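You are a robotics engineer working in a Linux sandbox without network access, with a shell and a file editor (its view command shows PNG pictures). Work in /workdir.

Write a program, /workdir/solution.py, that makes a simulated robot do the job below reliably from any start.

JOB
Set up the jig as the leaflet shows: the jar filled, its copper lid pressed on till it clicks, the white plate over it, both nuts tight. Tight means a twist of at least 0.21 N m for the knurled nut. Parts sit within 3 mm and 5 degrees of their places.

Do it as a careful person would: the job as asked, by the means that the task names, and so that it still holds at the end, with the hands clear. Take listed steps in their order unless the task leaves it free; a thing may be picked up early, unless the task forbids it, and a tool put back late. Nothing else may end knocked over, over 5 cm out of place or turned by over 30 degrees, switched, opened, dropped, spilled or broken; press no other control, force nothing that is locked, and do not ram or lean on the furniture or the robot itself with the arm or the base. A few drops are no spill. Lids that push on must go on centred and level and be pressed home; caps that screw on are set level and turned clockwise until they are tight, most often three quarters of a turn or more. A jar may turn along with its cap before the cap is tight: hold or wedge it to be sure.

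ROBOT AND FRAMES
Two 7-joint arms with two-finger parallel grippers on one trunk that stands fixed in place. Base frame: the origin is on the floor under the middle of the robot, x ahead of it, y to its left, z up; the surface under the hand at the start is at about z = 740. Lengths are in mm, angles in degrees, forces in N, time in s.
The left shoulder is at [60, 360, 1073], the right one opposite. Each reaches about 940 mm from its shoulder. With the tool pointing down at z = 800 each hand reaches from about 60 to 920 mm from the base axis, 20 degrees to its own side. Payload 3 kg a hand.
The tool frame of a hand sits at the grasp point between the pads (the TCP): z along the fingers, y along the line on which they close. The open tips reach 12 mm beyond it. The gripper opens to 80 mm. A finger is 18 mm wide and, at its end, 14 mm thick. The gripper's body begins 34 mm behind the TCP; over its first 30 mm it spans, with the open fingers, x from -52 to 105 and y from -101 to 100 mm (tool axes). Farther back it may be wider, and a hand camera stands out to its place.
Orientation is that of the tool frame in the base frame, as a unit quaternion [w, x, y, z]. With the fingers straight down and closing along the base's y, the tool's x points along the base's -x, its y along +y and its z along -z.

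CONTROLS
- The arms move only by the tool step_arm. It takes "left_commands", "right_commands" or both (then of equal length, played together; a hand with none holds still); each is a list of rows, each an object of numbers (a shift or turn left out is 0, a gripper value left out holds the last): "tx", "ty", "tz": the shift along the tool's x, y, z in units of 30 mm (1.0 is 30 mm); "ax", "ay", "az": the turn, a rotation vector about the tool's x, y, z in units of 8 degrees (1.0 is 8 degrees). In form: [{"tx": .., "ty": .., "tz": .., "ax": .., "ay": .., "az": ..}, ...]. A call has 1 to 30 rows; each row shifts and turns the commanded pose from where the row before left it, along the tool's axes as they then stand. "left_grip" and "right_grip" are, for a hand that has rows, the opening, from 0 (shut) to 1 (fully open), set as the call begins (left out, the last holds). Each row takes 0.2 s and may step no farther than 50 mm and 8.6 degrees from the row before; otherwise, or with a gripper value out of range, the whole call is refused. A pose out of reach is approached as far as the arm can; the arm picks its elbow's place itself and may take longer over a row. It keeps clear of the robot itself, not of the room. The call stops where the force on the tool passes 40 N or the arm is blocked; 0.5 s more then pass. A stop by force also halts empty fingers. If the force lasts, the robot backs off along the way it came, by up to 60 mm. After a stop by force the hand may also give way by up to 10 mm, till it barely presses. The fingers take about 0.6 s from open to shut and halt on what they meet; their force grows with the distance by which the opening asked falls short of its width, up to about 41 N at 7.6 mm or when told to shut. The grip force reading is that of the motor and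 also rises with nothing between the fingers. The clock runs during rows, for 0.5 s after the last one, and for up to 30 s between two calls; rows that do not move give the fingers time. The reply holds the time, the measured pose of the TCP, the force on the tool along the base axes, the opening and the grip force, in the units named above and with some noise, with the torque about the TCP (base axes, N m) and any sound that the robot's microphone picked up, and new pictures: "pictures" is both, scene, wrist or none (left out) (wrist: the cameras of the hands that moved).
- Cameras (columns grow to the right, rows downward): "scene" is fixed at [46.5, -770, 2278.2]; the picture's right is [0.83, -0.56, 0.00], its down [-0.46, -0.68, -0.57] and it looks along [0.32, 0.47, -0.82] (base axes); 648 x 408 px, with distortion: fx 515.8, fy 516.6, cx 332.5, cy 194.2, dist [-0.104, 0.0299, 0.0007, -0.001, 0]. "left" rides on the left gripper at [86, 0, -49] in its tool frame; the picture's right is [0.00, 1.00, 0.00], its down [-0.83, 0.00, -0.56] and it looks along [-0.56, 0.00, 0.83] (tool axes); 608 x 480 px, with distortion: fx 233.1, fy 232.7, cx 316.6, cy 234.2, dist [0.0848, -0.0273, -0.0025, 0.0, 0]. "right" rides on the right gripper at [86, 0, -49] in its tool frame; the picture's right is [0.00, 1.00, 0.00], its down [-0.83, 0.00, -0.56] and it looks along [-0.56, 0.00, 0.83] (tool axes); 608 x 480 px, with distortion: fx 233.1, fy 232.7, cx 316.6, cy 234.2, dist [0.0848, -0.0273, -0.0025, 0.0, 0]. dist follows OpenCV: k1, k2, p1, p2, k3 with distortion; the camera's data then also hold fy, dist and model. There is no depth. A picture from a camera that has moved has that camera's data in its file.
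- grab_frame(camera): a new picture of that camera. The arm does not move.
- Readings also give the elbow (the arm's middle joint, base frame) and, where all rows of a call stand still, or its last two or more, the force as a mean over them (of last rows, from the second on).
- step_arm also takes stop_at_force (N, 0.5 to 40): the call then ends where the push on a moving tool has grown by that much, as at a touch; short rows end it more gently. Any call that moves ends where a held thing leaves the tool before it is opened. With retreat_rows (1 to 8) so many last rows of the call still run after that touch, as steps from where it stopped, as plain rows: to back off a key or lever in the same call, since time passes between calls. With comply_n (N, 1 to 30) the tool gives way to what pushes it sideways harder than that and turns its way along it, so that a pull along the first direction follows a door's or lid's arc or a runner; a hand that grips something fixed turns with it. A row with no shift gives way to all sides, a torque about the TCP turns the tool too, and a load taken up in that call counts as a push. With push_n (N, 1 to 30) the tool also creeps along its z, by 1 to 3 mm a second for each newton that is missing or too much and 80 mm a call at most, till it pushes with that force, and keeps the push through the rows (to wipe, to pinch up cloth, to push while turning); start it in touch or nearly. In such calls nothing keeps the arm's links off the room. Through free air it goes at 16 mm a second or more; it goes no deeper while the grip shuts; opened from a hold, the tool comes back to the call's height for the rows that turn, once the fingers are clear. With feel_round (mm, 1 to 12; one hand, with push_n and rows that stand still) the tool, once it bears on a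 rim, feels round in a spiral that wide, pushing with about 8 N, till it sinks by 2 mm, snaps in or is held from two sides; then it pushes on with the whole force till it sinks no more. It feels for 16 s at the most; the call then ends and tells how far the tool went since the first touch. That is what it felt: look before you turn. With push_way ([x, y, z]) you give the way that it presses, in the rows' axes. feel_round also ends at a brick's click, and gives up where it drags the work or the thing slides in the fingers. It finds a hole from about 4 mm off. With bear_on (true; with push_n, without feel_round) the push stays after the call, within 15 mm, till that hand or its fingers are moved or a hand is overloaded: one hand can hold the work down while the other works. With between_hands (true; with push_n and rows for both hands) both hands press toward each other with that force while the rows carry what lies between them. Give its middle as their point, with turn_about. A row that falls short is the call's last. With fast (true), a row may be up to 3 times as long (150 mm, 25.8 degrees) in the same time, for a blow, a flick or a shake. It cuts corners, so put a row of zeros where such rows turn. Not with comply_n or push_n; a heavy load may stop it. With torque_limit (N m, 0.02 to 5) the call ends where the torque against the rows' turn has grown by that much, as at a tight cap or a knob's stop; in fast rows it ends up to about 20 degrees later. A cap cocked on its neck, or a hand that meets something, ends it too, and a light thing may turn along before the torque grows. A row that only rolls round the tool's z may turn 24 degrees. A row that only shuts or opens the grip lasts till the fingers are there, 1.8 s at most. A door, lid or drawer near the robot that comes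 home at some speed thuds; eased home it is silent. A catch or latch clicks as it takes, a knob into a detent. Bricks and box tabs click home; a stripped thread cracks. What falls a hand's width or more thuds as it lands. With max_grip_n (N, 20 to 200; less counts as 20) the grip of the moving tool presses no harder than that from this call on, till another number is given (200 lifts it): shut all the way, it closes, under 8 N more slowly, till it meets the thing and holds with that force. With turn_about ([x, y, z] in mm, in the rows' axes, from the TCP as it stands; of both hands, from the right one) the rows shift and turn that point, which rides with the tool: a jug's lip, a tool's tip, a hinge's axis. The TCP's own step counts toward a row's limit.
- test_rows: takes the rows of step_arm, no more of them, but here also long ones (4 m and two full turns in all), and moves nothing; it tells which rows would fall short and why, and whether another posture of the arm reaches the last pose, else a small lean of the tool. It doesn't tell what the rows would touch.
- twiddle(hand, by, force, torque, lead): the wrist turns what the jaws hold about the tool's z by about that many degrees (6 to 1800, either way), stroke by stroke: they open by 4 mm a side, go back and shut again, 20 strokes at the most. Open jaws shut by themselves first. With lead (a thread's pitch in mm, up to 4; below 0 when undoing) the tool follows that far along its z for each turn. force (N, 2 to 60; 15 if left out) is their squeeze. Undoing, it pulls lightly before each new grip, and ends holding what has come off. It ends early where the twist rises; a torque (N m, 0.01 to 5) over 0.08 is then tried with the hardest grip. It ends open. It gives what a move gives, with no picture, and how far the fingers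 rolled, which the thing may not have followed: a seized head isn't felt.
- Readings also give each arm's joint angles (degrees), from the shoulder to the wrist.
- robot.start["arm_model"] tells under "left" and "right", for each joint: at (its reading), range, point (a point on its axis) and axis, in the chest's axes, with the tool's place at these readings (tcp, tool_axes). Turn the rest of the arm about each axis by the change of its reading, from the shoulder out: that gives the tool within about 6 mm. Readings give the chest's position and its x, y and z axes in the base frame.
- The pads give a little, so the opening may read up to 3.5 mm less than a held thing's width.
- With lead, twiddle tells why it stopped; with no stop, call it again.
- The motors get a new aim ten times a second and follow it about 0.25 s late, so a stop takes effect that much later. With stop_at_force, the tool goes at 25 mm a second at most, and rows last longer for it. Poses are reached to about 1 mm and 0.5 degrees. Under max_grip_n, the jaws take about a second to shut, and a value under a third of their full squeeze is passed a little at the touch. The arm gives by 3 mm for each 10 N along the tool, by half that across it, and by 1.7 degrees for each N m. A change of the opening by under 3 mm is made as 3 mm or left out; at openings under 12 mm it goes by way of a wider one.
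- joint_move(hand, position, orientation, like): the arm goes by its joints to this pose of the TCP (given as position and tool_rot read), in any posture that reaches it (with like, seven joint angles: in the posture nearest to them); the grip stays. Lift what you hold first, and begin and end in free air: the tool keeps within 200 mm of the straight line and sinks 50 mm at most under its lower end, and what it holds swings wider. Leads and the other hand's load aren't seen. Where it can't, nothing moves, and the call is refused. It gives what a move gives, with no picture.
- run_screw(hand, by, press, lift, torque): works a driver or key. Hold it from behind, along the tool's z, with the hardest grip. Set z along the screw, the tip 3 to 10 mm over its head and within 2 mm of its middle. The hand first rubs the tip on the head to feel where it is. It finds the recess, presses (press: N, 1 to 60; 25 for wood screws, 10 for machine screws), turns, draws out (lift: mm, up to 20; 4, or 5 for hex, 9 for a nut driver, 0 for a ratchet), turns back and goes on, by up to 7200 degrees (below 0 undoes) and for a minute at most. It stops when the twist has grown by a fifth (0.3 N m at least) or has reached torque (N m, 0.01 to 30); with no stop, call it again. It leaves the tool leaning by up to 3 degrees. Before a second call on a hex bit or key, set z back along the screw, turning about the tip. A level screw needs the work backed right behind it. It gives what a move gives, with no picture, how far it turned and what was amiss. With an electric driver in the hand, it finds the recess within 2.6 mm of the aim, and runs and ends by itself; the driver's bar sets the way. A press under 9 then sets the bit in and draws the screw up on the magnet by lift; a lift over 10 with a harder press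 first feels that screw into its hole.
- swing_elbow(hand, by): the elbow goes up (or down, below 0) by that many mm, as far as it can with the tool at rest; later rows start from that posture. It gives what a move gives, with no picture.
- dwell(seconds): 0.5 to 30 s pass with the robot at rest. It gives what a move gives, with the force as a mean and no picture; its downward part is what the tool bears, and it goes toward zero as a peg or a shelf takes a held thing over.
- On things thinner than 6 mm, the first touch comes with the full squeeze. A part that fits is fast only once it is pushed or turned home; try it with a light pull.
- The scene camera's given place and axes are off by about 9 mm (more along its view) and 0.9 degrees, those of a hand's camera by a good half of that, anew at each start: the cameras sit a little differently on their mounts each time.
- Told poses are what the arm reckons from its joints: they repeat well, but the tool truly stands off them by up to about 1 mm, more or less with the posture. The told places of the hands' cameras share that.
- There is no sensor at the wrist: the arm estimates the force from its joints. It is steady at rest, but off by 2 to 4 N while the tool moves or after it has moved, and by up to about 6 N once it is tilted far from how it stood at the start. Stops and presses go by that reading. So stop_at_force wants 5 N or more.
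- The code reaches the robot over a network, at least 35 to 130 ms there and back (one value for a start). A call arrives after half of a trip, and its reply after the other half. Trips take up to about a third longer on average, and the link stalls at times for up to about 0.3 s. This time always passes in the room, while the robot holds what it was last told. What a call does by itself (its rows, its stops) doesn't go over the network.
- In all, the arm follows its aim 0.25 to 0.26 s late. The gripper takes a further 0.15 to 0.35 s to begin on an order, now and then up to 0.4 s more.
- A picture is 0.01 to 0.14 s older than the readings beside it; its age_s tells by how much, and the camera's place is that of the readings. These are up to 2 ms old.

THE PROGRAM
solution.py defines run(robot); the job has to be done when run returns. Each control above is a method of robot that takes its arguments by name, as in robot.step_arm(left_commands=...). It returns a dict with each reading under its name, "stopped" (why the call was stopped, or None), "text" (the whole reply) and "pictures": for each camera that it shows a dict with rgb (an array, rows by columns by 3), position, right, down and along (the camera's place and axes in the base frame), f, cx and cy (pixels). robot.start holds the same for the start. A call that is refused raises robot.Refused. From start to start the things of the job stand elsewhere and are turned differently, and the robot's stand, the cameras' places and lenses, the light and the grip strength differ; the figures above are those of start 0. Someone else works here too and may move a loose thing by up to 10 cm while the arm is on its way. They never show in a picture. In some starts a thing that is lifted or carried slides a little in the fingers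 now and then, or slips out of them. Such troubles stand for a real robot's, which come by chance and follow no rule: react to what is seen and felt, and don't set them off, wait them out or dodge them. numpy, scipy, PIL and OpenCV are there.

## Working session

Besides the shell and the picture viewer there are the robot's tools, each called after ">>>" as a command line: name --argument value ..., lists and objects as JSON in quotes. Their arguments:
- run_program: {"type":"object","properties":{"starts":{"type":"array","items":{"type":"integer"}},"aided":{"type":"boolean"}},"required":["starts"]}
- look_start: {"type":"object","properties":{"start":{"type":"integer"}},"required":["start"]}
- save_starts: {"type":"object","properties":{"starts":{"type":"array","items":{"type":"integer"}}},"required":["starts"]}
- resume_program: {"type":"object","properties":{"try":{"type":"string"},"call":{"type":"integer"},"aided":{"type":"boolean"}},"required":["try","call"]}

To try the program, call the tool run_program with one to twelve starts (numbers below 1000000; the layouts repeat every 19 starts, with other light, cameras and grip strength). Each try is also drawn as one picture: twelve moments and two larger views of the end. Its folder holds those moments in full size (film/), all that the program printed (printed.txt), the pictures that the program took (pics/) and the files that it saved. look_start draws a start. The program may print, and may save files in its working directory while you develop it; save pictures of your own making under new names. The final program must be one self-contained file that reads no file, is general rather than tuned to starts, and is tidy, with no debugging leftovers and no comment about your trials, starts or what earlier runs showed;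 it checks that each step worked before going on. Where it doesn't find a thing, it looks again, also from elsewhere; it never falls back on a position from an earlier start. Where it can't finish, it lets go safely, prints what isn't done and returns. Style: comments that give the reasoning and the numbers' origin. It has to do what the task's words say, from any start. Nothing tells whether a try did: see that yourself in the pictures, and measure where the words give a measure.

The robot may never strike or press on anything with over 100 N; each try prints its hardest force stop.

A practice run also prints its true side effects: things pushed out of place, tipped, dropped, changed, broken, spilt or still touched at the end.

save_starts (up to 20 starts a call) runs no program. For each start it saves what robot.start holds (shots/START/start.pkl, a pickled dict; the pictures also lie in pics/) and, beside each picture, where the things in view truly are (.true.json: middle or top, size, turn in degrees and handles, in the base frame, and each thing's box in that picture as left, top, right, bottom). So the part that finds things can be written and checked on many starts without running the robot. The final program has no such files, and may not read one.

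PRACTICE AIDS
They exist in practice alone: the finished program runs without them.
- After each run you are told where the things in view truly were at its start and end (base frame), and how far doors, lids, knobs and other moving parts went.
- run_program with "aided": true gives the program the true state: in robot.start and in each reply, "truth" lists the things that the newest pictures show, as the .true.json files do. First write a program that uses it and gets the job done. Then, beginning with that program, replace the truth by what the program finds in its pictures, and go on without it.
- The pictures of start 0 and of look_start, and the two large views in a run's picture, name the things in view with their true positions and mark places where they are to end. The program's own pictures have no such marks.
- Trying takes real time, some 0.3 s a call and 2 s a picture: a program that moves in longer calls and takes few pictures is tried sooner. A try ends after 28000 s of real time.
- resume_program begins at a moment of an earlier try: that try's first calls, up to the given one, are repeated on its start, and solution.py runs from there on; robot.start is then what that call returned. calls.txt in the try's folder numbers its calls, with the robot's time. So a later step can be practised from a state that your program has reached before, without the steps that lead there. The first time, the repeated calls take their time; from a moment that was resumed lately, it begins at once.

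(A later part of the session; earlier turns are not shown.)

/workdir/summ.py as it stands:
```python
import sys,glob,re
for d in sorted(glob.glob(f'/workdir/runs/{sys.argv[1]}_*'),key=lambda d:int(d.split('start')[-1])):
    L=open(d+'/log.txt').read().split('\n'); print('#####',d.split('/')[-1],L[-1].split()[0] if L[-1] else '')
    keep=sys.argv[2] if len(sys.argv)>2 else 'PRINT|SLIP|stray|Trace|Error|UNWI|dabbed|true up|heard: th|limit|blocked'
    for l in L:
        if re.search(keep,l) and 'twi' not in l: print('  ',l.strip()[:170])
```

```bash
cd /workdir; python summ.py 026; for s in 2 4 5; do grep "twist\|twiddle\|confirm nut" runs/026_start$s/log.txt | cut -c1-230; echo; done; grep -A12 "SLIP" runs/026_start1/log.txt | cut -c1-170
```

```text
##### 026_start1 190
   135 SLIP bundle 31.7 [909.4 283.3 753.2] stopped in row 5 (left hand):
   136 PRINT bundle 2: the bundle slipped from the fingers; looking again
   160 stray bundle at (940, 294) z763.3 t86 spot 0.48 colour 1.07 share 0.43 | 0:0.57 89:1.36 86:1.37
   190 PRINT Stopped: the hand cannot get at the bundle at (940, 294). Not done: bundle 3, the lid, truing up the jar, the right spacer, the left spacer, the plate, the righ
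##### 026_start2 510
   162 SLIP bundle 27.1 [707.5 451.7 753. ] stopped in row 4 (left hand):
   163 PRINT bundle 3: the bundle slipped from the fingers; looking again
   187 stray bundle at (652, 453) z795.0 t0 spot 0.54 colour 0.53 share 0.50 | 0:1.02 90:0.39 2:1.01
   251 true up [ 1.8  0.3 -0. ] -12.2
   274 true up [-0.5 -1.  -0. ] 0.2
   410 dabbed 1 [-1.5  0.   0. ] [739.  -44.8 946.8]
   510 PRINT Stopped: the nut keeps turning. Not done: tightening the left nut.
##### 026_start4 522
   85 dabbed 0 [0. 0. 0.] [693.9  26.  900. ]
   223 true up [ 0.8  1.6 -0. ] 4.8
   246 true up [ 0.4  0.2 -0. ] -0.2
   339 dabbed 0 [0. 0. 0.] [739.2 -43.9 945.7]
   403 SLIP nut 0.0 [ 785.7 -220.9  752.1] stopped in row 6 (right hand):
   404 PRINT the left nut: the nut slipped from the fingers; looking again
   428 stray nut at (831, -237) z748.5 t0 spot 0.95 colour 0.95 share 1.00 | 0:1.95 43:1.30 91:1.16 180:1.31 2:1.83
##### 026_start5 513
   44 PRINT the ring: the ring at (809, -205) is not where it was; looking again
   68 stray ring at (785, -156) z749.0 t0 spot 0.97 colour 0.99 share 0.93 | 0:1.92 0:1.80
   251 true up [-1.7 -1.9 -0. ] 0.2
   278 true up [-0.7  0.3 -0. ] -0.2
416 confirm nut [ 1.3  0.1 -0.1] 0.0 0.93 2
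442 confirm nut [1.4 0.2 0.1] 0.0 0.76 2
446 twiddle [740.  -45.5 941.3] [-90.2   0.1  -0.6] 45.3  ['fingers rolled: 1050.0']
447 twiddle [739.9 -44.7 938.8] [-80.9  -0.2   0.1] 44.4  ['fingers rolled: 890.0']
448 twiddle [740.1 -45.  938.8] [23.   0.2 -0. ] 43.7  ['fingers rolled: 856.0']
449 twiddle [739.8 -44.7 939.6] [19.2  1.1  0.1] 44.4  ['fingers rolled: 543.0']
450 twiddle [739.8 -44.4 939.6] [-80.    0.2   0.1] 44.2  ['fingers rolled: 820.0']
451 twiddle [739.8 -44.6 939.1] [-80.1   0.3  -0. ] 45.1  ['fingers rolled: 900.0']
452 twiddle [739.9 -44.  939.7] [-80.  -0.   0.] 45.1  ['fingers rolled: 720.0']
456 confirm nut [ 0.4 -0.4  0. ] 0.0 0.65 2
465 twiddle [739.6 144.7 940.5] [-230.2    0.2   -0.2] 44.4  ['fingers rolled: 1070.0']
466 twiddle [739.6 144.7 938.9] [-230.6   -0.3   -0.4] 44.4  ['fingers rolled: 900.0']
467 twiddle [739.6 143.9 939.5] [-90.2  -0.6  -0. ] 44.4 the twist at the wrist rose to the torque asked for ['fingers rolled: 576.0']
471 confirm nut [ 0.5 -1.1  0. ] 0.0 0.75 2
482 twist 28.3 0.38 stopped in row 5 (right hand): the torque grew by the amount asked; the commanded pose is  10
495 twist 28.8 0.1  63
499 twist 28.8 0.06  64
503 twist 28.8 0.2  64
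507 twist 28.8 0.09  64

391 confirm nut [1.7 0.2 0.2] 0.0 0.92 2
453 confirm nut [ 1.1 -0.3  0.6] 0.0 0.83 2
461 twiddle [739.5 -44.  938.7] [-90.2   0.6   0.1] 45.2  ['fingers rolled: 1050.0']
462 twiddle [739.6 -45.  935.7] [-80.5   1.   -0.7] 45.2  ['fingers rolled: 890.0']
463 twiddle [739.4 -44.5 935.3] [-37.9  -0.   -0.6] 45.2  ['fingers rolled: 677.0']
464 twiddle [740.2 -45.9 937.5] [-76.5  -0.7  -0.1] 43.7  ['fingers rolled: 940.0']
465 twiddle [739.5 -44.4 936.9] [-86.8  -0.6   0. ] 44.1  ['fingers rolled: 910.0']
466 twiddle [739.2 -44.5 938.3] [-43.1  -0.1  -0. ] 45.2  ['fingers rolled: 857.0']
467 twiddle [739.7 -45.2 938.9] [-82.5   0.2  -0.1] 44.1  ['fingers rolled: 940.0']
471 confirm nut [ 0.6 -0.9  0.4] 0.0 0.86 2
481 twiddle [740.  144.8 939. ] [-230.8    0.1   -0.8] 44.5  ['fingers rolled: 1070.0']
482 twiddle [740.1 144.7 936.7] [-230.9   -0.6   -0.1] 44.5  ['fingers rolled: 900.0']
483 twiddle [740.6 144.9 938. ] [-230.9   -1.6   -0. ] 44.5  ['fingers rolled: 900.0']
484 twiddle [739.4 144.8 938.1] [-176.2   -1.2    0.6] 44.5  ['fingers rolled: 487.0']
485 twiddle [740.  145.  939.1] [-56.8   0.4  -0. ] 44.5  ['fingers rolled: 661.0']
486 twiddle [739.9 145.1 940. ] [-90.3   0.2   0. ] 44.5 the twist at the wrist rose to the torque asked for ['fingers rolled: 393.0']
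490 confirm nut [ 0.6 -0.9  0.5] 0.0 0.86 2
497 twist 29.2 -0.04  64
501 twist 28.5 0.2 stopped in row 7 (right hand): the torque grew by the amount asked; the commanded pose is  16
514 twist 28.9 0.08  63
518 twist 28.9 0.32  64
522 twist 28.5 0.18 stopped in row 11 (left hand): the torque grew by the amount asked; the commanded pose is  28

426 confirm nut [ 1.1  0.5 -0.3] 0.0 0.97 2
452 confirm nut [ 0.3 -0.1 -0.1] 0.0 0.71 2
460 twiddle [740.1 -45.2 939.7] [-100.6   -0.6   -0.2] 44.4  ['fingers rolled: 1060.0']
461 twiddle [739.9 -44.6 936. ] [-80.9  -0.4   0.5] 44.4  ['fingers rolled: 880.0']
462 twiddle [740.3 -45.  935.2] [-17.9   0.2   0. ] 43.7  ['fingers rolled: 479.0']
463 twiddle [740.3 -44.9 935.5] [183.    0.1  -0. ] 44.4 the twist at the wrist rose to the torque asked for ['fingers rolled: 337.0']
467 confirm nut [-0.1  0.2 -0.1] 0.0 0.8 2
477 twiddle [740.  145.6 940.8] [-230.2   -0.6   -0.3] 44.9  ['fingers rolled: 1070.0']
478 twiddle [739.9 145.5 938.4] [-230.6   -0.8    0.1] 45.3  ['fingers rolled: 900.0']
479 twiddle [738.6 144.1 940.4] [-137.9    0.4    0.2] 44.4 the twist at the wrist rose to the torque asked for ['fingers rolled: 807.0']
483 confirm nut [-0.1 -0.5  0.1] 0.0 0.82 2
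492 twist 28.3 -0.11 stopped in row 20 (right hand): the torque grew by the amount asked; the commanded pose is 57
505 twist 29.2 0.16  64
509 twist 29.2 0.17  64
513 twist 28.3 0.21 stopped in row 8 (left hand): the torque grew by the amount asked; the commanded pose is n 18

135 SLIP bundle 31.7 [909.4 283.3 753.2] stopped in row 5 (left hand): 
136 PRINT bundle 2: the bundle slipped from the fingers; looking again
160 stray bundle at (940, 294) z763.3 t86 spot 0.48 colour 1.07 share 0.43 | 0:0.57 89:1.36 86:1.37
      TRUE [(631, 399, 795, 0), (763, 70, 815, 0), (942, 295, 762, 90)]
160 survey [909.6 283.  808.2] ['bundle at (940, 294) z766 t86'] {}
      TRUE [(631, 399, 795, 0), (763, 70, 815, 0), (942, 295, 762, 90)]
160 plan bundle at (630, 399) tilt 0 cost 23.6 left yaw -68 lean 10 [ -5.2   0.  111. ] [743.8  25.  776.9] -71 [0. 0. 1.]
163 look 0 [630.3 398.9 795.4] 0.62 0.62
165 look 1 [630.2 399.  795.3] 0.58 0.49
167 look 2 [630.2 398.9 795.3] 0.55 0.49
172 grip 42.8 [628.2 403.2 851.6] [1.7 0.1 0.9]
172 way 28 top 0 high rows 9
179 touch [741.6  30.1 884.7] -3.5 [ 1.7 -0.4  2.7]
```

```bash
cd /workdir && wc -l src/*.py && cat src/p1.py
```

```text
   127 src/p1.py
   237 src/p2.py
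   466 src/p3.py
   333 src/p4.py
   754 src/p5.py
    45 src/z_dev.py
  1962 total
"""Set up the hold-down jig: ring, jar, three bundles, lid, spacers, plate, washers, nuts.

Lengths are in mm, angles in degrees, forces in N, all in the robot's base frame.
"""
import collections
import contextlib
import itertools

import cv2
import numpy as np
from scipy.ndimage import gaussian_filter1d, map_coordinates
from scipy.optimize import least_squares
from scipy.spatial import cKDTree
from scipy.spatial.transform import Rotation

# ---------------------------------------------------------------------------
# Sizes. The parts are the same at every start; they were measured with the
# calibrated hand cameras and with the jaws. Heights count from the floor.
# ---------------------------------------------------------------------------
TABLE = 740.0
BASE_HALF = (78.5, 125.5)       # the jig's black base, half sizes
BASE_TOP = TABLE + 12
DISC_RADIUS, DISC_TOP = 54.5, TABLE + 16
POST_Y, POST_RADIUS, SHOULDER = 95.0, 10.0, TABLE + 137.5
STUD_RADIUS, STUD_TOP = 4.0, TABLE + 196

# Each part's radius (of the plate, half its length) and height.
SIZE = {"ring": (67.0, 18.0), "jar": (54.5, 142.0), "bundle": (22.0, 110.0), "lid": (55.5, 14.0),
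        "spacer": (10.0, 25.0), "plate": (120.0, 10.0), "washer": (12.0, 8.0), "nut": (14.7, 17.0)}
RING_WALL, JAR_FLOOR, BUNDLE_WIDTH, NUT_COLLAR, HOLE_RADIUS = 11.2, 4.0, 43.0, (8.0, 7.0), 4.6
PLATE_HALF, REST_HALF, REST_HEIGHT = (120.0, 29.0), (72.0, 32.0), 14.0
LEAFLET_LENGTH, LABEL_ARC = 330.0, 81.5
REVERSIBLE = ("ring", "spacer", "plate", "washer")      # the same either way up

ORIGIN, UP = np.zeros(3), np.array([0.0, 0.0, 1.0])
CAMERA_IN_TOOL = np.array([86.0, 0.0, -49.0])


class Failed(Exception):
    """A step could not be done."""


# ---------------------------------------------------------------------------
# Geometry
# ---------------------------------------------------------------------------
def turn(vector):
    """Rotation matrix of a rotation vector in degrees."""
    return Rotation.from_rotvec(np.asarray(vector, float), degrees=True).as_matrix()


def spin(yaw):
    c, s = np.cos(np.radians(yaw)), np.sin(np.radians(yaw))
    return np.array([[c, -s, 0.0], [s, c, 0.0], [0.0, 0.0, 1.0]])


def heading(yaw):
    return np.array([np.cos(np.radians(yaw)), np.sin(np.radians(yaw)), 0.0])


def bearing(vector):
    return float(np.degrees(np.arctan2(vector[1], vector[0])))


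def frame_about(axis, yaw):
    """The frame with this z axis whose y axis is nearest to heading(yaw + 90)."""
    across = heading(yaw + 90)
    across = unit(across - (across @ axis) * axis)
    return np.array([np.cross(across, axis), across, axis]).T


def tool_axes(yaw, pitch=0.0, roll=0.0):
    """Fingers down. The camera looks along heading(yaw); pitch leans the fingers that way."""
    angles = np.stack(np.broadcast_arrays(yaw, -pitch, roll), -1)
    return Rotation.from_euler("ZYX", angles, degrees=True).as_matrix() * (-1, 1, -1)


def tool_angles(axes, near):
    """Yaw, pitch and roll of a tool frame; the yaw lies within half a turn of `near`."""
    yaw, lean, roll = Rotation.from_matrix(axes * (-1, 1, -1)).as_euler("ZYX", degrees=True)
    return np.array([near + wrap(yaw - near), -lean, roll])


def at(point, z):
    return np.array([point[0], point[1], z], float)


def apart(a, b):
    """Distance over the table."""
    return float(np.hypot(a[0] - b[0], a[1] - b[1]))


def unit(v):
    v = np.asarray(v, float)
    return v / (np.linalg.norm(v, axis=-1, keepdims=True) + 1e-9)


def wrap(angle, period=360.0):
    return (angle + period / 2) % period - period / 2


# An edge is three arrays: its points, its tangents and the directions to its outside.
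def line(a, b, outside, n):
    a, b = np.asarray(a, float), np.asarray(b, float)
    steps = (np.arange(n)[:, None] + 0.5) / n
    return a + steps * (b - a), np.tile(unit(b - a), (n, 1)), np.tile(unit(outside), (n, 1))


def circle(centre, radius, n, first=0.0, last=360.0, outward=1.0, upward=0.0):
    a = np.radians(first + (last - first) * (np.arange(n) + 0.5) / n)
    out = np.c_[np.cos(a), np.sin(a), 0 * a]
    return centre + radius * out, np.c_[-np.sin(a), np.cos(a), 0 * a], outward * out + upward * UP


def join(*edges):
    return tuple(np.vstack(part) for part in zip(*edges))


def tube(foot, radius, height):
    """Points about 5 mm apart on an upright tube."""
    ring = circle(foot, radius, int(max(8, 1.3 * radius)))[0]
    return np.vstack([ring + z * UP for z in np.linspace(0, height, int(height / 7) + 2)])


def block(foot, half, height, yaw):
    """Points about 5 mm apart on the top of a low block."""
    a, b = (np.linspace(-h, h, int(h / 2.5) + 1) for h in half)
    return (foot + height * UP + a[:, None, None] * heading(yaw) + b[:, None] * heading(yaw + 90)).reshape(-1, 3)
```

```bash
cd /workdir && cat src/p4.py
```

```text
# ---------------------------------------------------------------------------
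# The arms
# ---------------------------------------------------------------------------
TIP = 12.0                      # the finger tips reach this far past the TCP
TIP_GAP = 1.5                   # and stay this far over what a part lies on, as heights are known to 1 mm
TRAVEL = STUD_TOP + 35          # at this height of the TCP an empty, upright hand clears the studs
ROW_MM, ROW_DEGREES = 36.0, 7.0     # a row may be 50 mm and 8.6 degrees at the most
CARRY_MM = 26.0                 # with a load, 130 mm a second: what is lost at speed skids or topples
STILL = [{}]


class Arm:
    """One arm. step_arm's rows are relative, so the pose last asked for is kept here."""

    def __init__(self, robot, name):
        self.robot, self.name, self.side = robot, name, 1 if name == "left" else -1
        self.shoulder = np.array([60.0, 360.0 * self.side, 1073.0])
        self.mid_yaw = -60.0 * self.side    # the last joint turns 140 degrees either way from here
        self.mount, self.jig, self.camera_offsets, self.clicks = np.zeros(6), None, [], 0
        self.read(robot.start)
        self.anchor()
        self.plain_joints = self.joints

    def read(self, reply):
        w, x, y, z = self.quaternion = list(reply[self.name + "_tool_rot"])
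        self.joints = list(reply[self.name + "_joint angles"])
        self.axes = Rotation.from_quat([x, y, z, w]).as_matrix()
        self.position = np.array(reply[self.name + "_position"], float)
        self.force = np.array(reply[self.name + "_ft_force"], float)
        self.torque = np.array(reply[self.name + "_wrist_torque"], float)
        self.width = reply[self.name + "_gripper_width"]
        self.stopped, self.text = reply.get("stopped") or "", reply.get("text", "")
        self.clicks += "snap" in self.text or "click" in self.text

    def anchor(self):
        """Take the measured pose as the one asked for: so it is after a stop or a felt move."""
        self.aim, self.angles = self.position.copy(), tool_angles(self.axes, self.mid_yaw)

    def play(self, rows, opening=None, **options):
        options[self.name + "_commands"] = rows
        if opening is not None:
            options[self.name + "_grip"] = float(np.clip(opening / 80, 0, 1))
        self.read(self.robot.step_arm(**options))

    def follow(self, points, angles, opening=None, **options):
        """One row for each of these poses. Gives False if something stopped the arm on its way.

        The yaw is never wrapped, so that the wrist stays within its range.
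        """
        start, frames, rows = self.aim, tool_axes(*np.vstack([self.angles, angles]).T), []
        for axes, following, way in zip(frames, frames[1:], np.diff(np.vstack([start, points]), axis=0)):
            twist = Rotation.from_matrix(axes.T @ following).as_rotvec(degrees=True)
            rows.append(dict(zip(("tx", "ty", "tz", "ax", "ay", "az"), map(float, [*axes.T @ way / 30, *twist / 8]))))
        for first in range(0, len(rows), 30):
            self.play(rows[first:first + 30], opening, **options)
            if "as much as was asked" in self.stopped:
                # After a touch the aim lies on the line, as far as the tool got.
                way = unit(points[-1] - start)
                self.aim = start + way * ((self.position - start) @ way)
                return False
            if self.stopped or "out of reach" in self.text:
                self.anchor()
                return False
        self.aim, self.angles = np.array(points[-1], float), np.array(angles[-1], float)
        return True

    def move(self, position, angles=None, step=ROW_MM, **options):
        """A straight line, bent toward the shoulder where it leaves the arm's reach."""
        angles = self.angles if angles is None else angles
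        n = int(max(np.linalg.norm(position - self.aim) / step, np.linalg.norm(angles - self.angles) / ROW_DEGREES)) + 1
        points, angles = np.linspace(self.aim, position, n + 1)[1:], np.linspace(self.angles, angles, n + 1)[1:]
        for i in range(n - 1):
            points[i] = self.within_reach(points[i], tool_axes(*angles[i]), 4)
        return self.follow(points, angles, **options)

    def settle(self, position, angles, within=0.3):
        """A short move in free air; then take out what it missed by (friction leaves up to 1 mm)."""
        for attempt in range(4):
            skew = np.degrees(Rotation.from_matrix(self.axes.T @ tool_axes(*angles)).magnitude())
            if apart(self.position, position) < within and abs(self.position[2] - position[2]) < 1.5 and skew < 0.6:
                break
            if attempt:
                self.anchor()
            if not self.move(position, angles, step=15):
                break

    def lower(self, z, force=7.0):
        """Go straight down to z, unless something is touched first. Gives True at a touch."""
        return not self.move(at(self.aim, z), step=4.5 if self.aim[2] - z > 40 else 3.2, stop_at_force=force)

    def rise(self, z, step=ROW_MM):
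        if self.aim[2] < z - 0.5:
            self.move(self.within_reach(at(self.aim, z), self.axes, 3), step=step)

    def wound_up(self):
        """Where the upper arm stands upright, joints 1 and 3 can drift against each other to their stops at 164."""
        return max(abs(self.joints[0]), abs(self.joints[2])) > 90

    def unwind(self):
        self.read(self.robot.joint_move(hand=self.name, position=list(map(float, self.position)),
                                        orientation=self.quaternion, like=self.plain_joints))
        self.anchor()

    def jaws(self, opening, force=200.0):
        self.play(STILL, opening, max_grip_n=force)

    def press(self, force, rows, **options):
        """Push straight down, however the tool leans."""
        self.play(STILL * rows, push_n=force, push_way=list(map(float, -UP @ self.axes)), **options)
        self.anchor()

    def look(self):
        """A picture. Its told place is off the told TCP by a steady 1 to 2 mm, which is taken out."""
        picture = self.robot.grab_frame(camera=self.name)["pictures"][self.name]
        self.camera_offsets.append(picture["position"] - self.position - self.axes @ CAMERA_IN_TOOL)
        place = picture["position"] - np.median(self.camera_offsets, 0)
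        return View(dict(picture, position=place), self.mount, self.width)

    def wrist(self, position, axes):
        """By the robot's arm_model the wrist lies 207 mm behind the TCP and 88 mm to the side, toward the arm."""
        z = axes[..., 2]
        d = self.shoulder - position
        return position - 207 * z + 88 * unit(d - z * np.sum(d * z, -1, keepdims=True))

    def spare_reach(self, position, axes):
        """How far the arm is from being stretched out: the wrist gets at most 719 mm from the shoulder."""
        return 719 - np.linalg.norm(self.wrist(position, axes) - self.shoulder, axis=-1)

    def within_reach(self, position, axes, spare):
        position = np.array(position, float)
        while self.spare_reach(position, axes) < spare and apart(position, self.shoulder) > 100:
            position -= 2 * unit(at(position - self.shoulder, 0))
        return position

    def yaws(self, step, through=0.0):
        """The yaws that the wrist can take, in steps that pass through a given one."""
        yaws = through + step * np.arange(-np.ceil(540 / step), np.ceil(540 / step))
        return yaws[abs(yaws - self.mid_yaw) < 138]

    def awkwardness(self, position, axes, yaw, opening, obstacles, least_gap=1.0):
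        """The cost of coming straight down to a pose; infinite if that cannot be."""
        swing = abs(yaw - self.mid_yaw)
        spare = self.spare_reach(np.array([position, at(position, max(position[2], TRAVEL + 20))]), axes).min()
        if spare < 5 or swing > 138:
            return np.inf
        fingers, body = clearances(position, axes, opening, obstacles)
        body = min(body, np.linalg.norm(obstacles - self.wrist(position, axes), axis=1).min(initial=200) - WRIST_RADIUS)
        if fingers < least_gap or body < 4:
            return np.inf
        return (max(10 / max(fingers, 1) - 1, 0) + max(18 / (body - 2) - 1, 0) + max(30 / spare - 1, 0)
                + (swing / 110) ** 4 + 0.001 * abs(yaw))


# The hand behind the fingers as boxes in the tool frame (low and high corner).
HAND = np.array([[[-26, -101, -175], [26, 101, -35]],       # body
                 [[-56, -18, -88], [-25, 18, -40]],         # block opposite the camera
                 [[25, -20, -120], [110, 20, -46]],         # camera and its bracket
                 [[-47, -22, -280], [47, 22, -105]],        # the round flange, as two boxes
                 [[-38, -40, -280], [38, 40, -105]]])
WRIST_RADIUS = 90.0


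def hang(axes):
    """How far the finger tips, and the rest of the hand, hang under the TCP."""
    return (-TIP * axes[2, 2] + 9.5 * abs(axes[2, 0]),
            -np.minimum(HAND[:, 0] * axes[2], HAND[:, 1] * axes[2]).sum(1).min())


def outside_by(gaps):
    """Signed distance from a box, given how far a point lies outside it along each axis."""
    return np.linalg.norm(np.maximum(gaps, 0), axis=-1) + np.minimum(gaps.max(-1), 0)


def clearances(position, axes, opening, obstacles):
    """The gaps from the fingers, and from the rest of the hand, to the obstacles or the table."""
    tips, lowest = position[2] - np.array(hang(axes))
    tips -= (opening / 2 + 14.5) * abs(axes[2, 1])
    if tips < TABLE or lowest < TABLE:
        return -1, -1
    local = (obstacles[obstacles[:, 2] > lowest - 18] - position) @ axes
    body = outside_by(np.maximum(HAND[:, 0, None] - local, local - HAND[:, 1, None])).min(initial=50)
    # What lies lower than the tips is not in the fingers' way. A finger is 14.5 mm
    # thick at its end and slants outward to 26 mm at its root.
    local = (obstacles[obstacles[:, 2] > tips - 0.5] - position) @ axes
    x, y, z = abs(local[:, 0]), abs(local[:, 1]) - opening / 2, local[:, 2]
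    across = np.maximum(-y, y - np.interp(z, (-21, -4), (26, 14.5)))
    fingers = outside_by(np.c_[x - np.interp(z, (-21, -19), (11, 9)), across, np.maximum(z - TIP, -40 - z)])
    return fingers.min(initial=50), min(body, lowest - TABLE)


def hand_points(opening):
    """Points some 20 mm apart on the fingers and on the front faces of the hand's boxes."""
    points = [[(x, side * (opening / 2 + y), z) for x in (-9, 9) for side in (1, -1) for y, z in ((0, TIP), (14, TIP), (26, -21))]]
    for low, high in HAND:
        xs, ys = (np.linspace(a, b, int((b - a) / 22) + 2) for a, b in zip(low[:2], high[:2]))
        points.append([(x, y, high[2]) for x in xs for y in ys])
        points.append([(x, y, max(low[2], high[2] - 40)) for x in xs[[0, -1]] for y in ys])
    return np.vstack(points)


# ---------------------------------------------------------------------------
# Grips
# ---------------------------------------------------------------------------
# Near the table the camera allows a lean of 28 degrees one way, the block opposite it 45 the other.
PITCHES = (0, 10, -10, 18, -18, 25, -25, 28, -32, -40, -44, -52)
# The jaws' opening while they hold each part; the pads give about a millimetre.
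HELD_WIDTH = {"ring": 11.2, "jar": 1.6, "bundle": 42.0, "lid": 71.2, "spacer": 19.0,
              "plate": 57.6, "washer": 23.2, "nut": 28.8}
# The opening on the way to a part, and a narrow one for letting it go and for cramped places.
OPENINGS = {"ring": (28, 20), "jar": (24, 16), "bundle": (62, 47), "lid": (50, 50), "spacer": (32, 25),
            "plate": (80, 68), "washer": (36, 29), "nut": (42, 35)}


class Grip:
    """How a part is held: the TCP and the tool's axes in the part's frame, spun so that the jaws close along y."""

    def __init__(self, arm, kind, yaw, lean, offset, cost=0.0):
        self.arm, self.kind, self.yaw, self.lean, self.cost = arm, kind, yaw, lean, cost + 0.12 * abs(lean)
        self.offset, self.stance = np.array(offset, float), tool_axes(0, lean)
        self.opening, self.release = OPENINGS[kind]

    def pose(self, foot, yaw, axis=UP):
        """The TCP and the tool's axes that put the part there."""
        frame = frame_about(axis, yaw)
        return foot + frame @ self.offset, frame @ self.stance

    def on(self, part):
        """The TCP and the tool's angles that take the part."""
        position, axes = self.pose(part.foot, self.yaw, part.axis)
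        return position, tool_angles(axes, self.yaw)

    def held(self):
        """The part as the hand should now be holding it."""
        frame = self.arm.axes @ self.stance.T
        return Part(self.kind, self.arm.position - frame @ self.offset, frame)


def grips_on(part, arm):
    """All ways in which an arm might take a part as it lies."""
    kind, lowest = part.kind, part.surface()[:, 2].min()
    if kind == "plate":
        yaws = arm.yaws(180, part.yaw)
    else:
        yaws = arm.yaws(7.5 if abs(part.axis[2]) > 0.5 else 180, bearing(part.axis) if part.tilt > 3 else 0)
    for pitch, yaw in itertools.product(PITCHES, yaws):
        frame = frame_about(part.axis, yaw)
        lean = wrap(pitch + np.degrees(np.arctan2(-frame[2, 0], frame[2, 2])))
        if abs(frame[2, 1]) > 0.4 or (abs(lean) > 46 and kind in ("ring", "jar", "lid", "plate")):
            continue
        low = max(hang(tool_axes(0, lean))[0], TIP) + TIP_GAP
        if kind == "ring":          # by its wall, high enough for the inner finger to clear the disc
            offsets = [(0, side * (part.radius - RING_WALL / 2), low + 4.3) for side in (1, -1)]
        elif kind == "jar":         # too wide for the jaws: by its rim
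            offsets = [(0, side * (part.radius - 1), part.height - 8) for side in (1, -1)]
        elif kind == "lid":         # from inside, as fingers outside would meet the jar
            offsets = [(0, 0, low + 1.8)]
        elif kind == "plate":
            offsets = [(0, 0, z) for z in (low - 2.5, low)]
        elif kind == "bundle" and part.tilt < 20:   # by its very top, which ends 28 mm under the jar's rim
            offsets = [(x - 7 * np.sin(np.radians(lean)), 0, part.height + 1) for x in (-4, 4)]
        else:                       # on its axis, and higher where the tips would meet what it lies on
            height = {"bundle": 98, "spacer": 19 if part.tilt < 20 else 14, "washer": 4, "nut": 14.8 if part.tilt < 20 else 11}[kind]
            lift = lowest + max(hang(tool_axes(0, pitch))[0], TIP) + TIP_GAP - (part.foot + height * part.axis)[2]
            offsets = [height * UP + max(lift, 0) * frame[2]]
            # Beside the base or another part the fingers may have to stand a little off the middle, or higher.
            for shift in [4 * heading(yaw), -4 * heading(yaw)] + [6.5 * UP] * (kind == "spacer" and part.tilt < 20):
                yield Grip(arm, kind, yaw, lean, offsets[0] + shift @ frame, 3)
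        for offset in offsets:
            yield Grip(arm, kind, yaw, lean, offset)


def low_way(grip, goal, angles, cloud, risk):
    """Rows that carry a held part to a pose, round things rather than over them, so that a fall is short.

    The way is a Bezier curve, found by random search, that keeps 13 mm from all in the cloud.
    risk(points) weighs a fall there. Gives the TCP's places and the tool's angles.
    """
    arm, cell, margin = grip.arm, 4.0, 13.0
    corner = np.array([WORK_X[0], WORK_Y[0]]) - 200
    heights = np.full((int(np.ptp(WORK_X) / cell) + 100, int(np.ptp(WORK_Y) / cell) + 100), TABLE, np.float32)

    def cells(points):
        return tuple(np.clip((points[..., i] - corner[i]) / cell, 0, heights.shape[i] - 1).astype(int) for i in (0, 1))

    np.maximum.at(heights, cells(cloud), cloud[:, 2])
    heights = cv2.dilate(heights, (np.linalg.norm(kernel_grid(margin, cell), axis=-1) <= margin + 1).astype(np.uint8))

    t = np.linspace(0, 1, 70)[:, None]
    turns = arm.angles + (angles - arm.angles) * np.interp(t, (0.05, 0.6), (0, 1))
    frames = tool_axes(*turns.T)
    part = (SKIN[grip.kind] - grip.offset) @ grip.stance
    part = part[np.unique(np.round(part * (1, 1, 0.3) / 7), axis=0, return_index=True)[1]]
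    part = np.vstack([part, ((SKIN[grip.kind][SKIN[grip.kind][:, 2] == 0] - grip.offset) @ grip.stance)[::2]])
    body = np.vstack([hand_points(HELD_WIDTH[grip.kind]), part]) @ frames.transpose(0, 2, 1)
    straight = arm.aim + t * (goal - arm.aim)
    wrist = (arm.wrist(straight, frames) - straight)[:, None] + block(ORIGIN, (65, 65), -55, 0)[::17]
    body, foot = np.concatenate([body, wrist], 1), frames @ (-grip.offset @ grip.stance)

    def way(via):
        flat = (1 - t) ** 3 * arm.aim[:2] + 3 * t * (1 - t) * ((1 - t) * via[0] + t * via[1]) + t ** 3 * goal[:2]
        least = np.max(heights[cells(flat[:, None] + body[..., :2])] - body[..., 2], 1) + margin
        least[[0, -1]] = np.maximum(least[[0, -1]], (arm.aim[2] + margin, goal[2]))
        gone = np.r_[0, np.cumsum(np.linalg.norm(np.diff(flat, axis=0), axis=1))]
        points = np.c_[flat, np.max(least - 4 * abs(gone - gone[:, None]), 1)]      # slopes of 4 to 1 at most
        return np.vstack([arm.aim, points, goal])

    def cost(via):
        points = way(via)
        under = np.vstack([foot[:1], foot]) + (points[1:] + points[:-1]) / 2
        lengths = np.linalg.norm(np.diff(points, axis=0), axis=1)
        overreach = np.maximum(5 - arm.spare_reach(points[1:-1], frames), 0)
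        return lengths @ (1 + risk(under) * (under[:, 2] - TABLE) / 30) + 200 * overreach.sum()

    via, rng = np.linspace(arm.aim[:2], goal[:2], 4)[1:3], np.random.default_rng(0)
    for spread, n in ((250, 150), (140, 50), (90, 30), (50, 30), (25, 30)):
        via = min([via, *(via + rng.normal(0, spread, (n, 2, 2)))], key=cost)
    return in_rows(way(via), np.vstack([arm.angles, turns, angles]))


def in_rows(points, angles):
    """The fewest rows, each of the length that a row may have, that stay within 3 mm of a way."""
    fine = np.linspace(0, len(points) - 1, 12 * len(points) - 11)
    points, angles = (np.array([np.interp(fine, range(len(a)), c) for c in a.T]).T for a in (points, angles))
    kept = [0]
    for i in range(1, len(points)):
        chord, between = points[i] - points[kept[-1]], points[kept[-1]:i] - points[kept[-1]]
        if i > kept[-1] + 1 and (np.linalg.norm(chord) > CARRY_MM or np.linalg.norm(angles[i] - angles[kept[-1]]) > ROW_DEGREES
                                 or np.linalg.norm(np.cross(between, unit(chord)), axis=1).max() > 3):
            kept.append(i - 1)
    kept = kept[1:] + [len(points) - 1]
    return points[kept], angles[kept]
```

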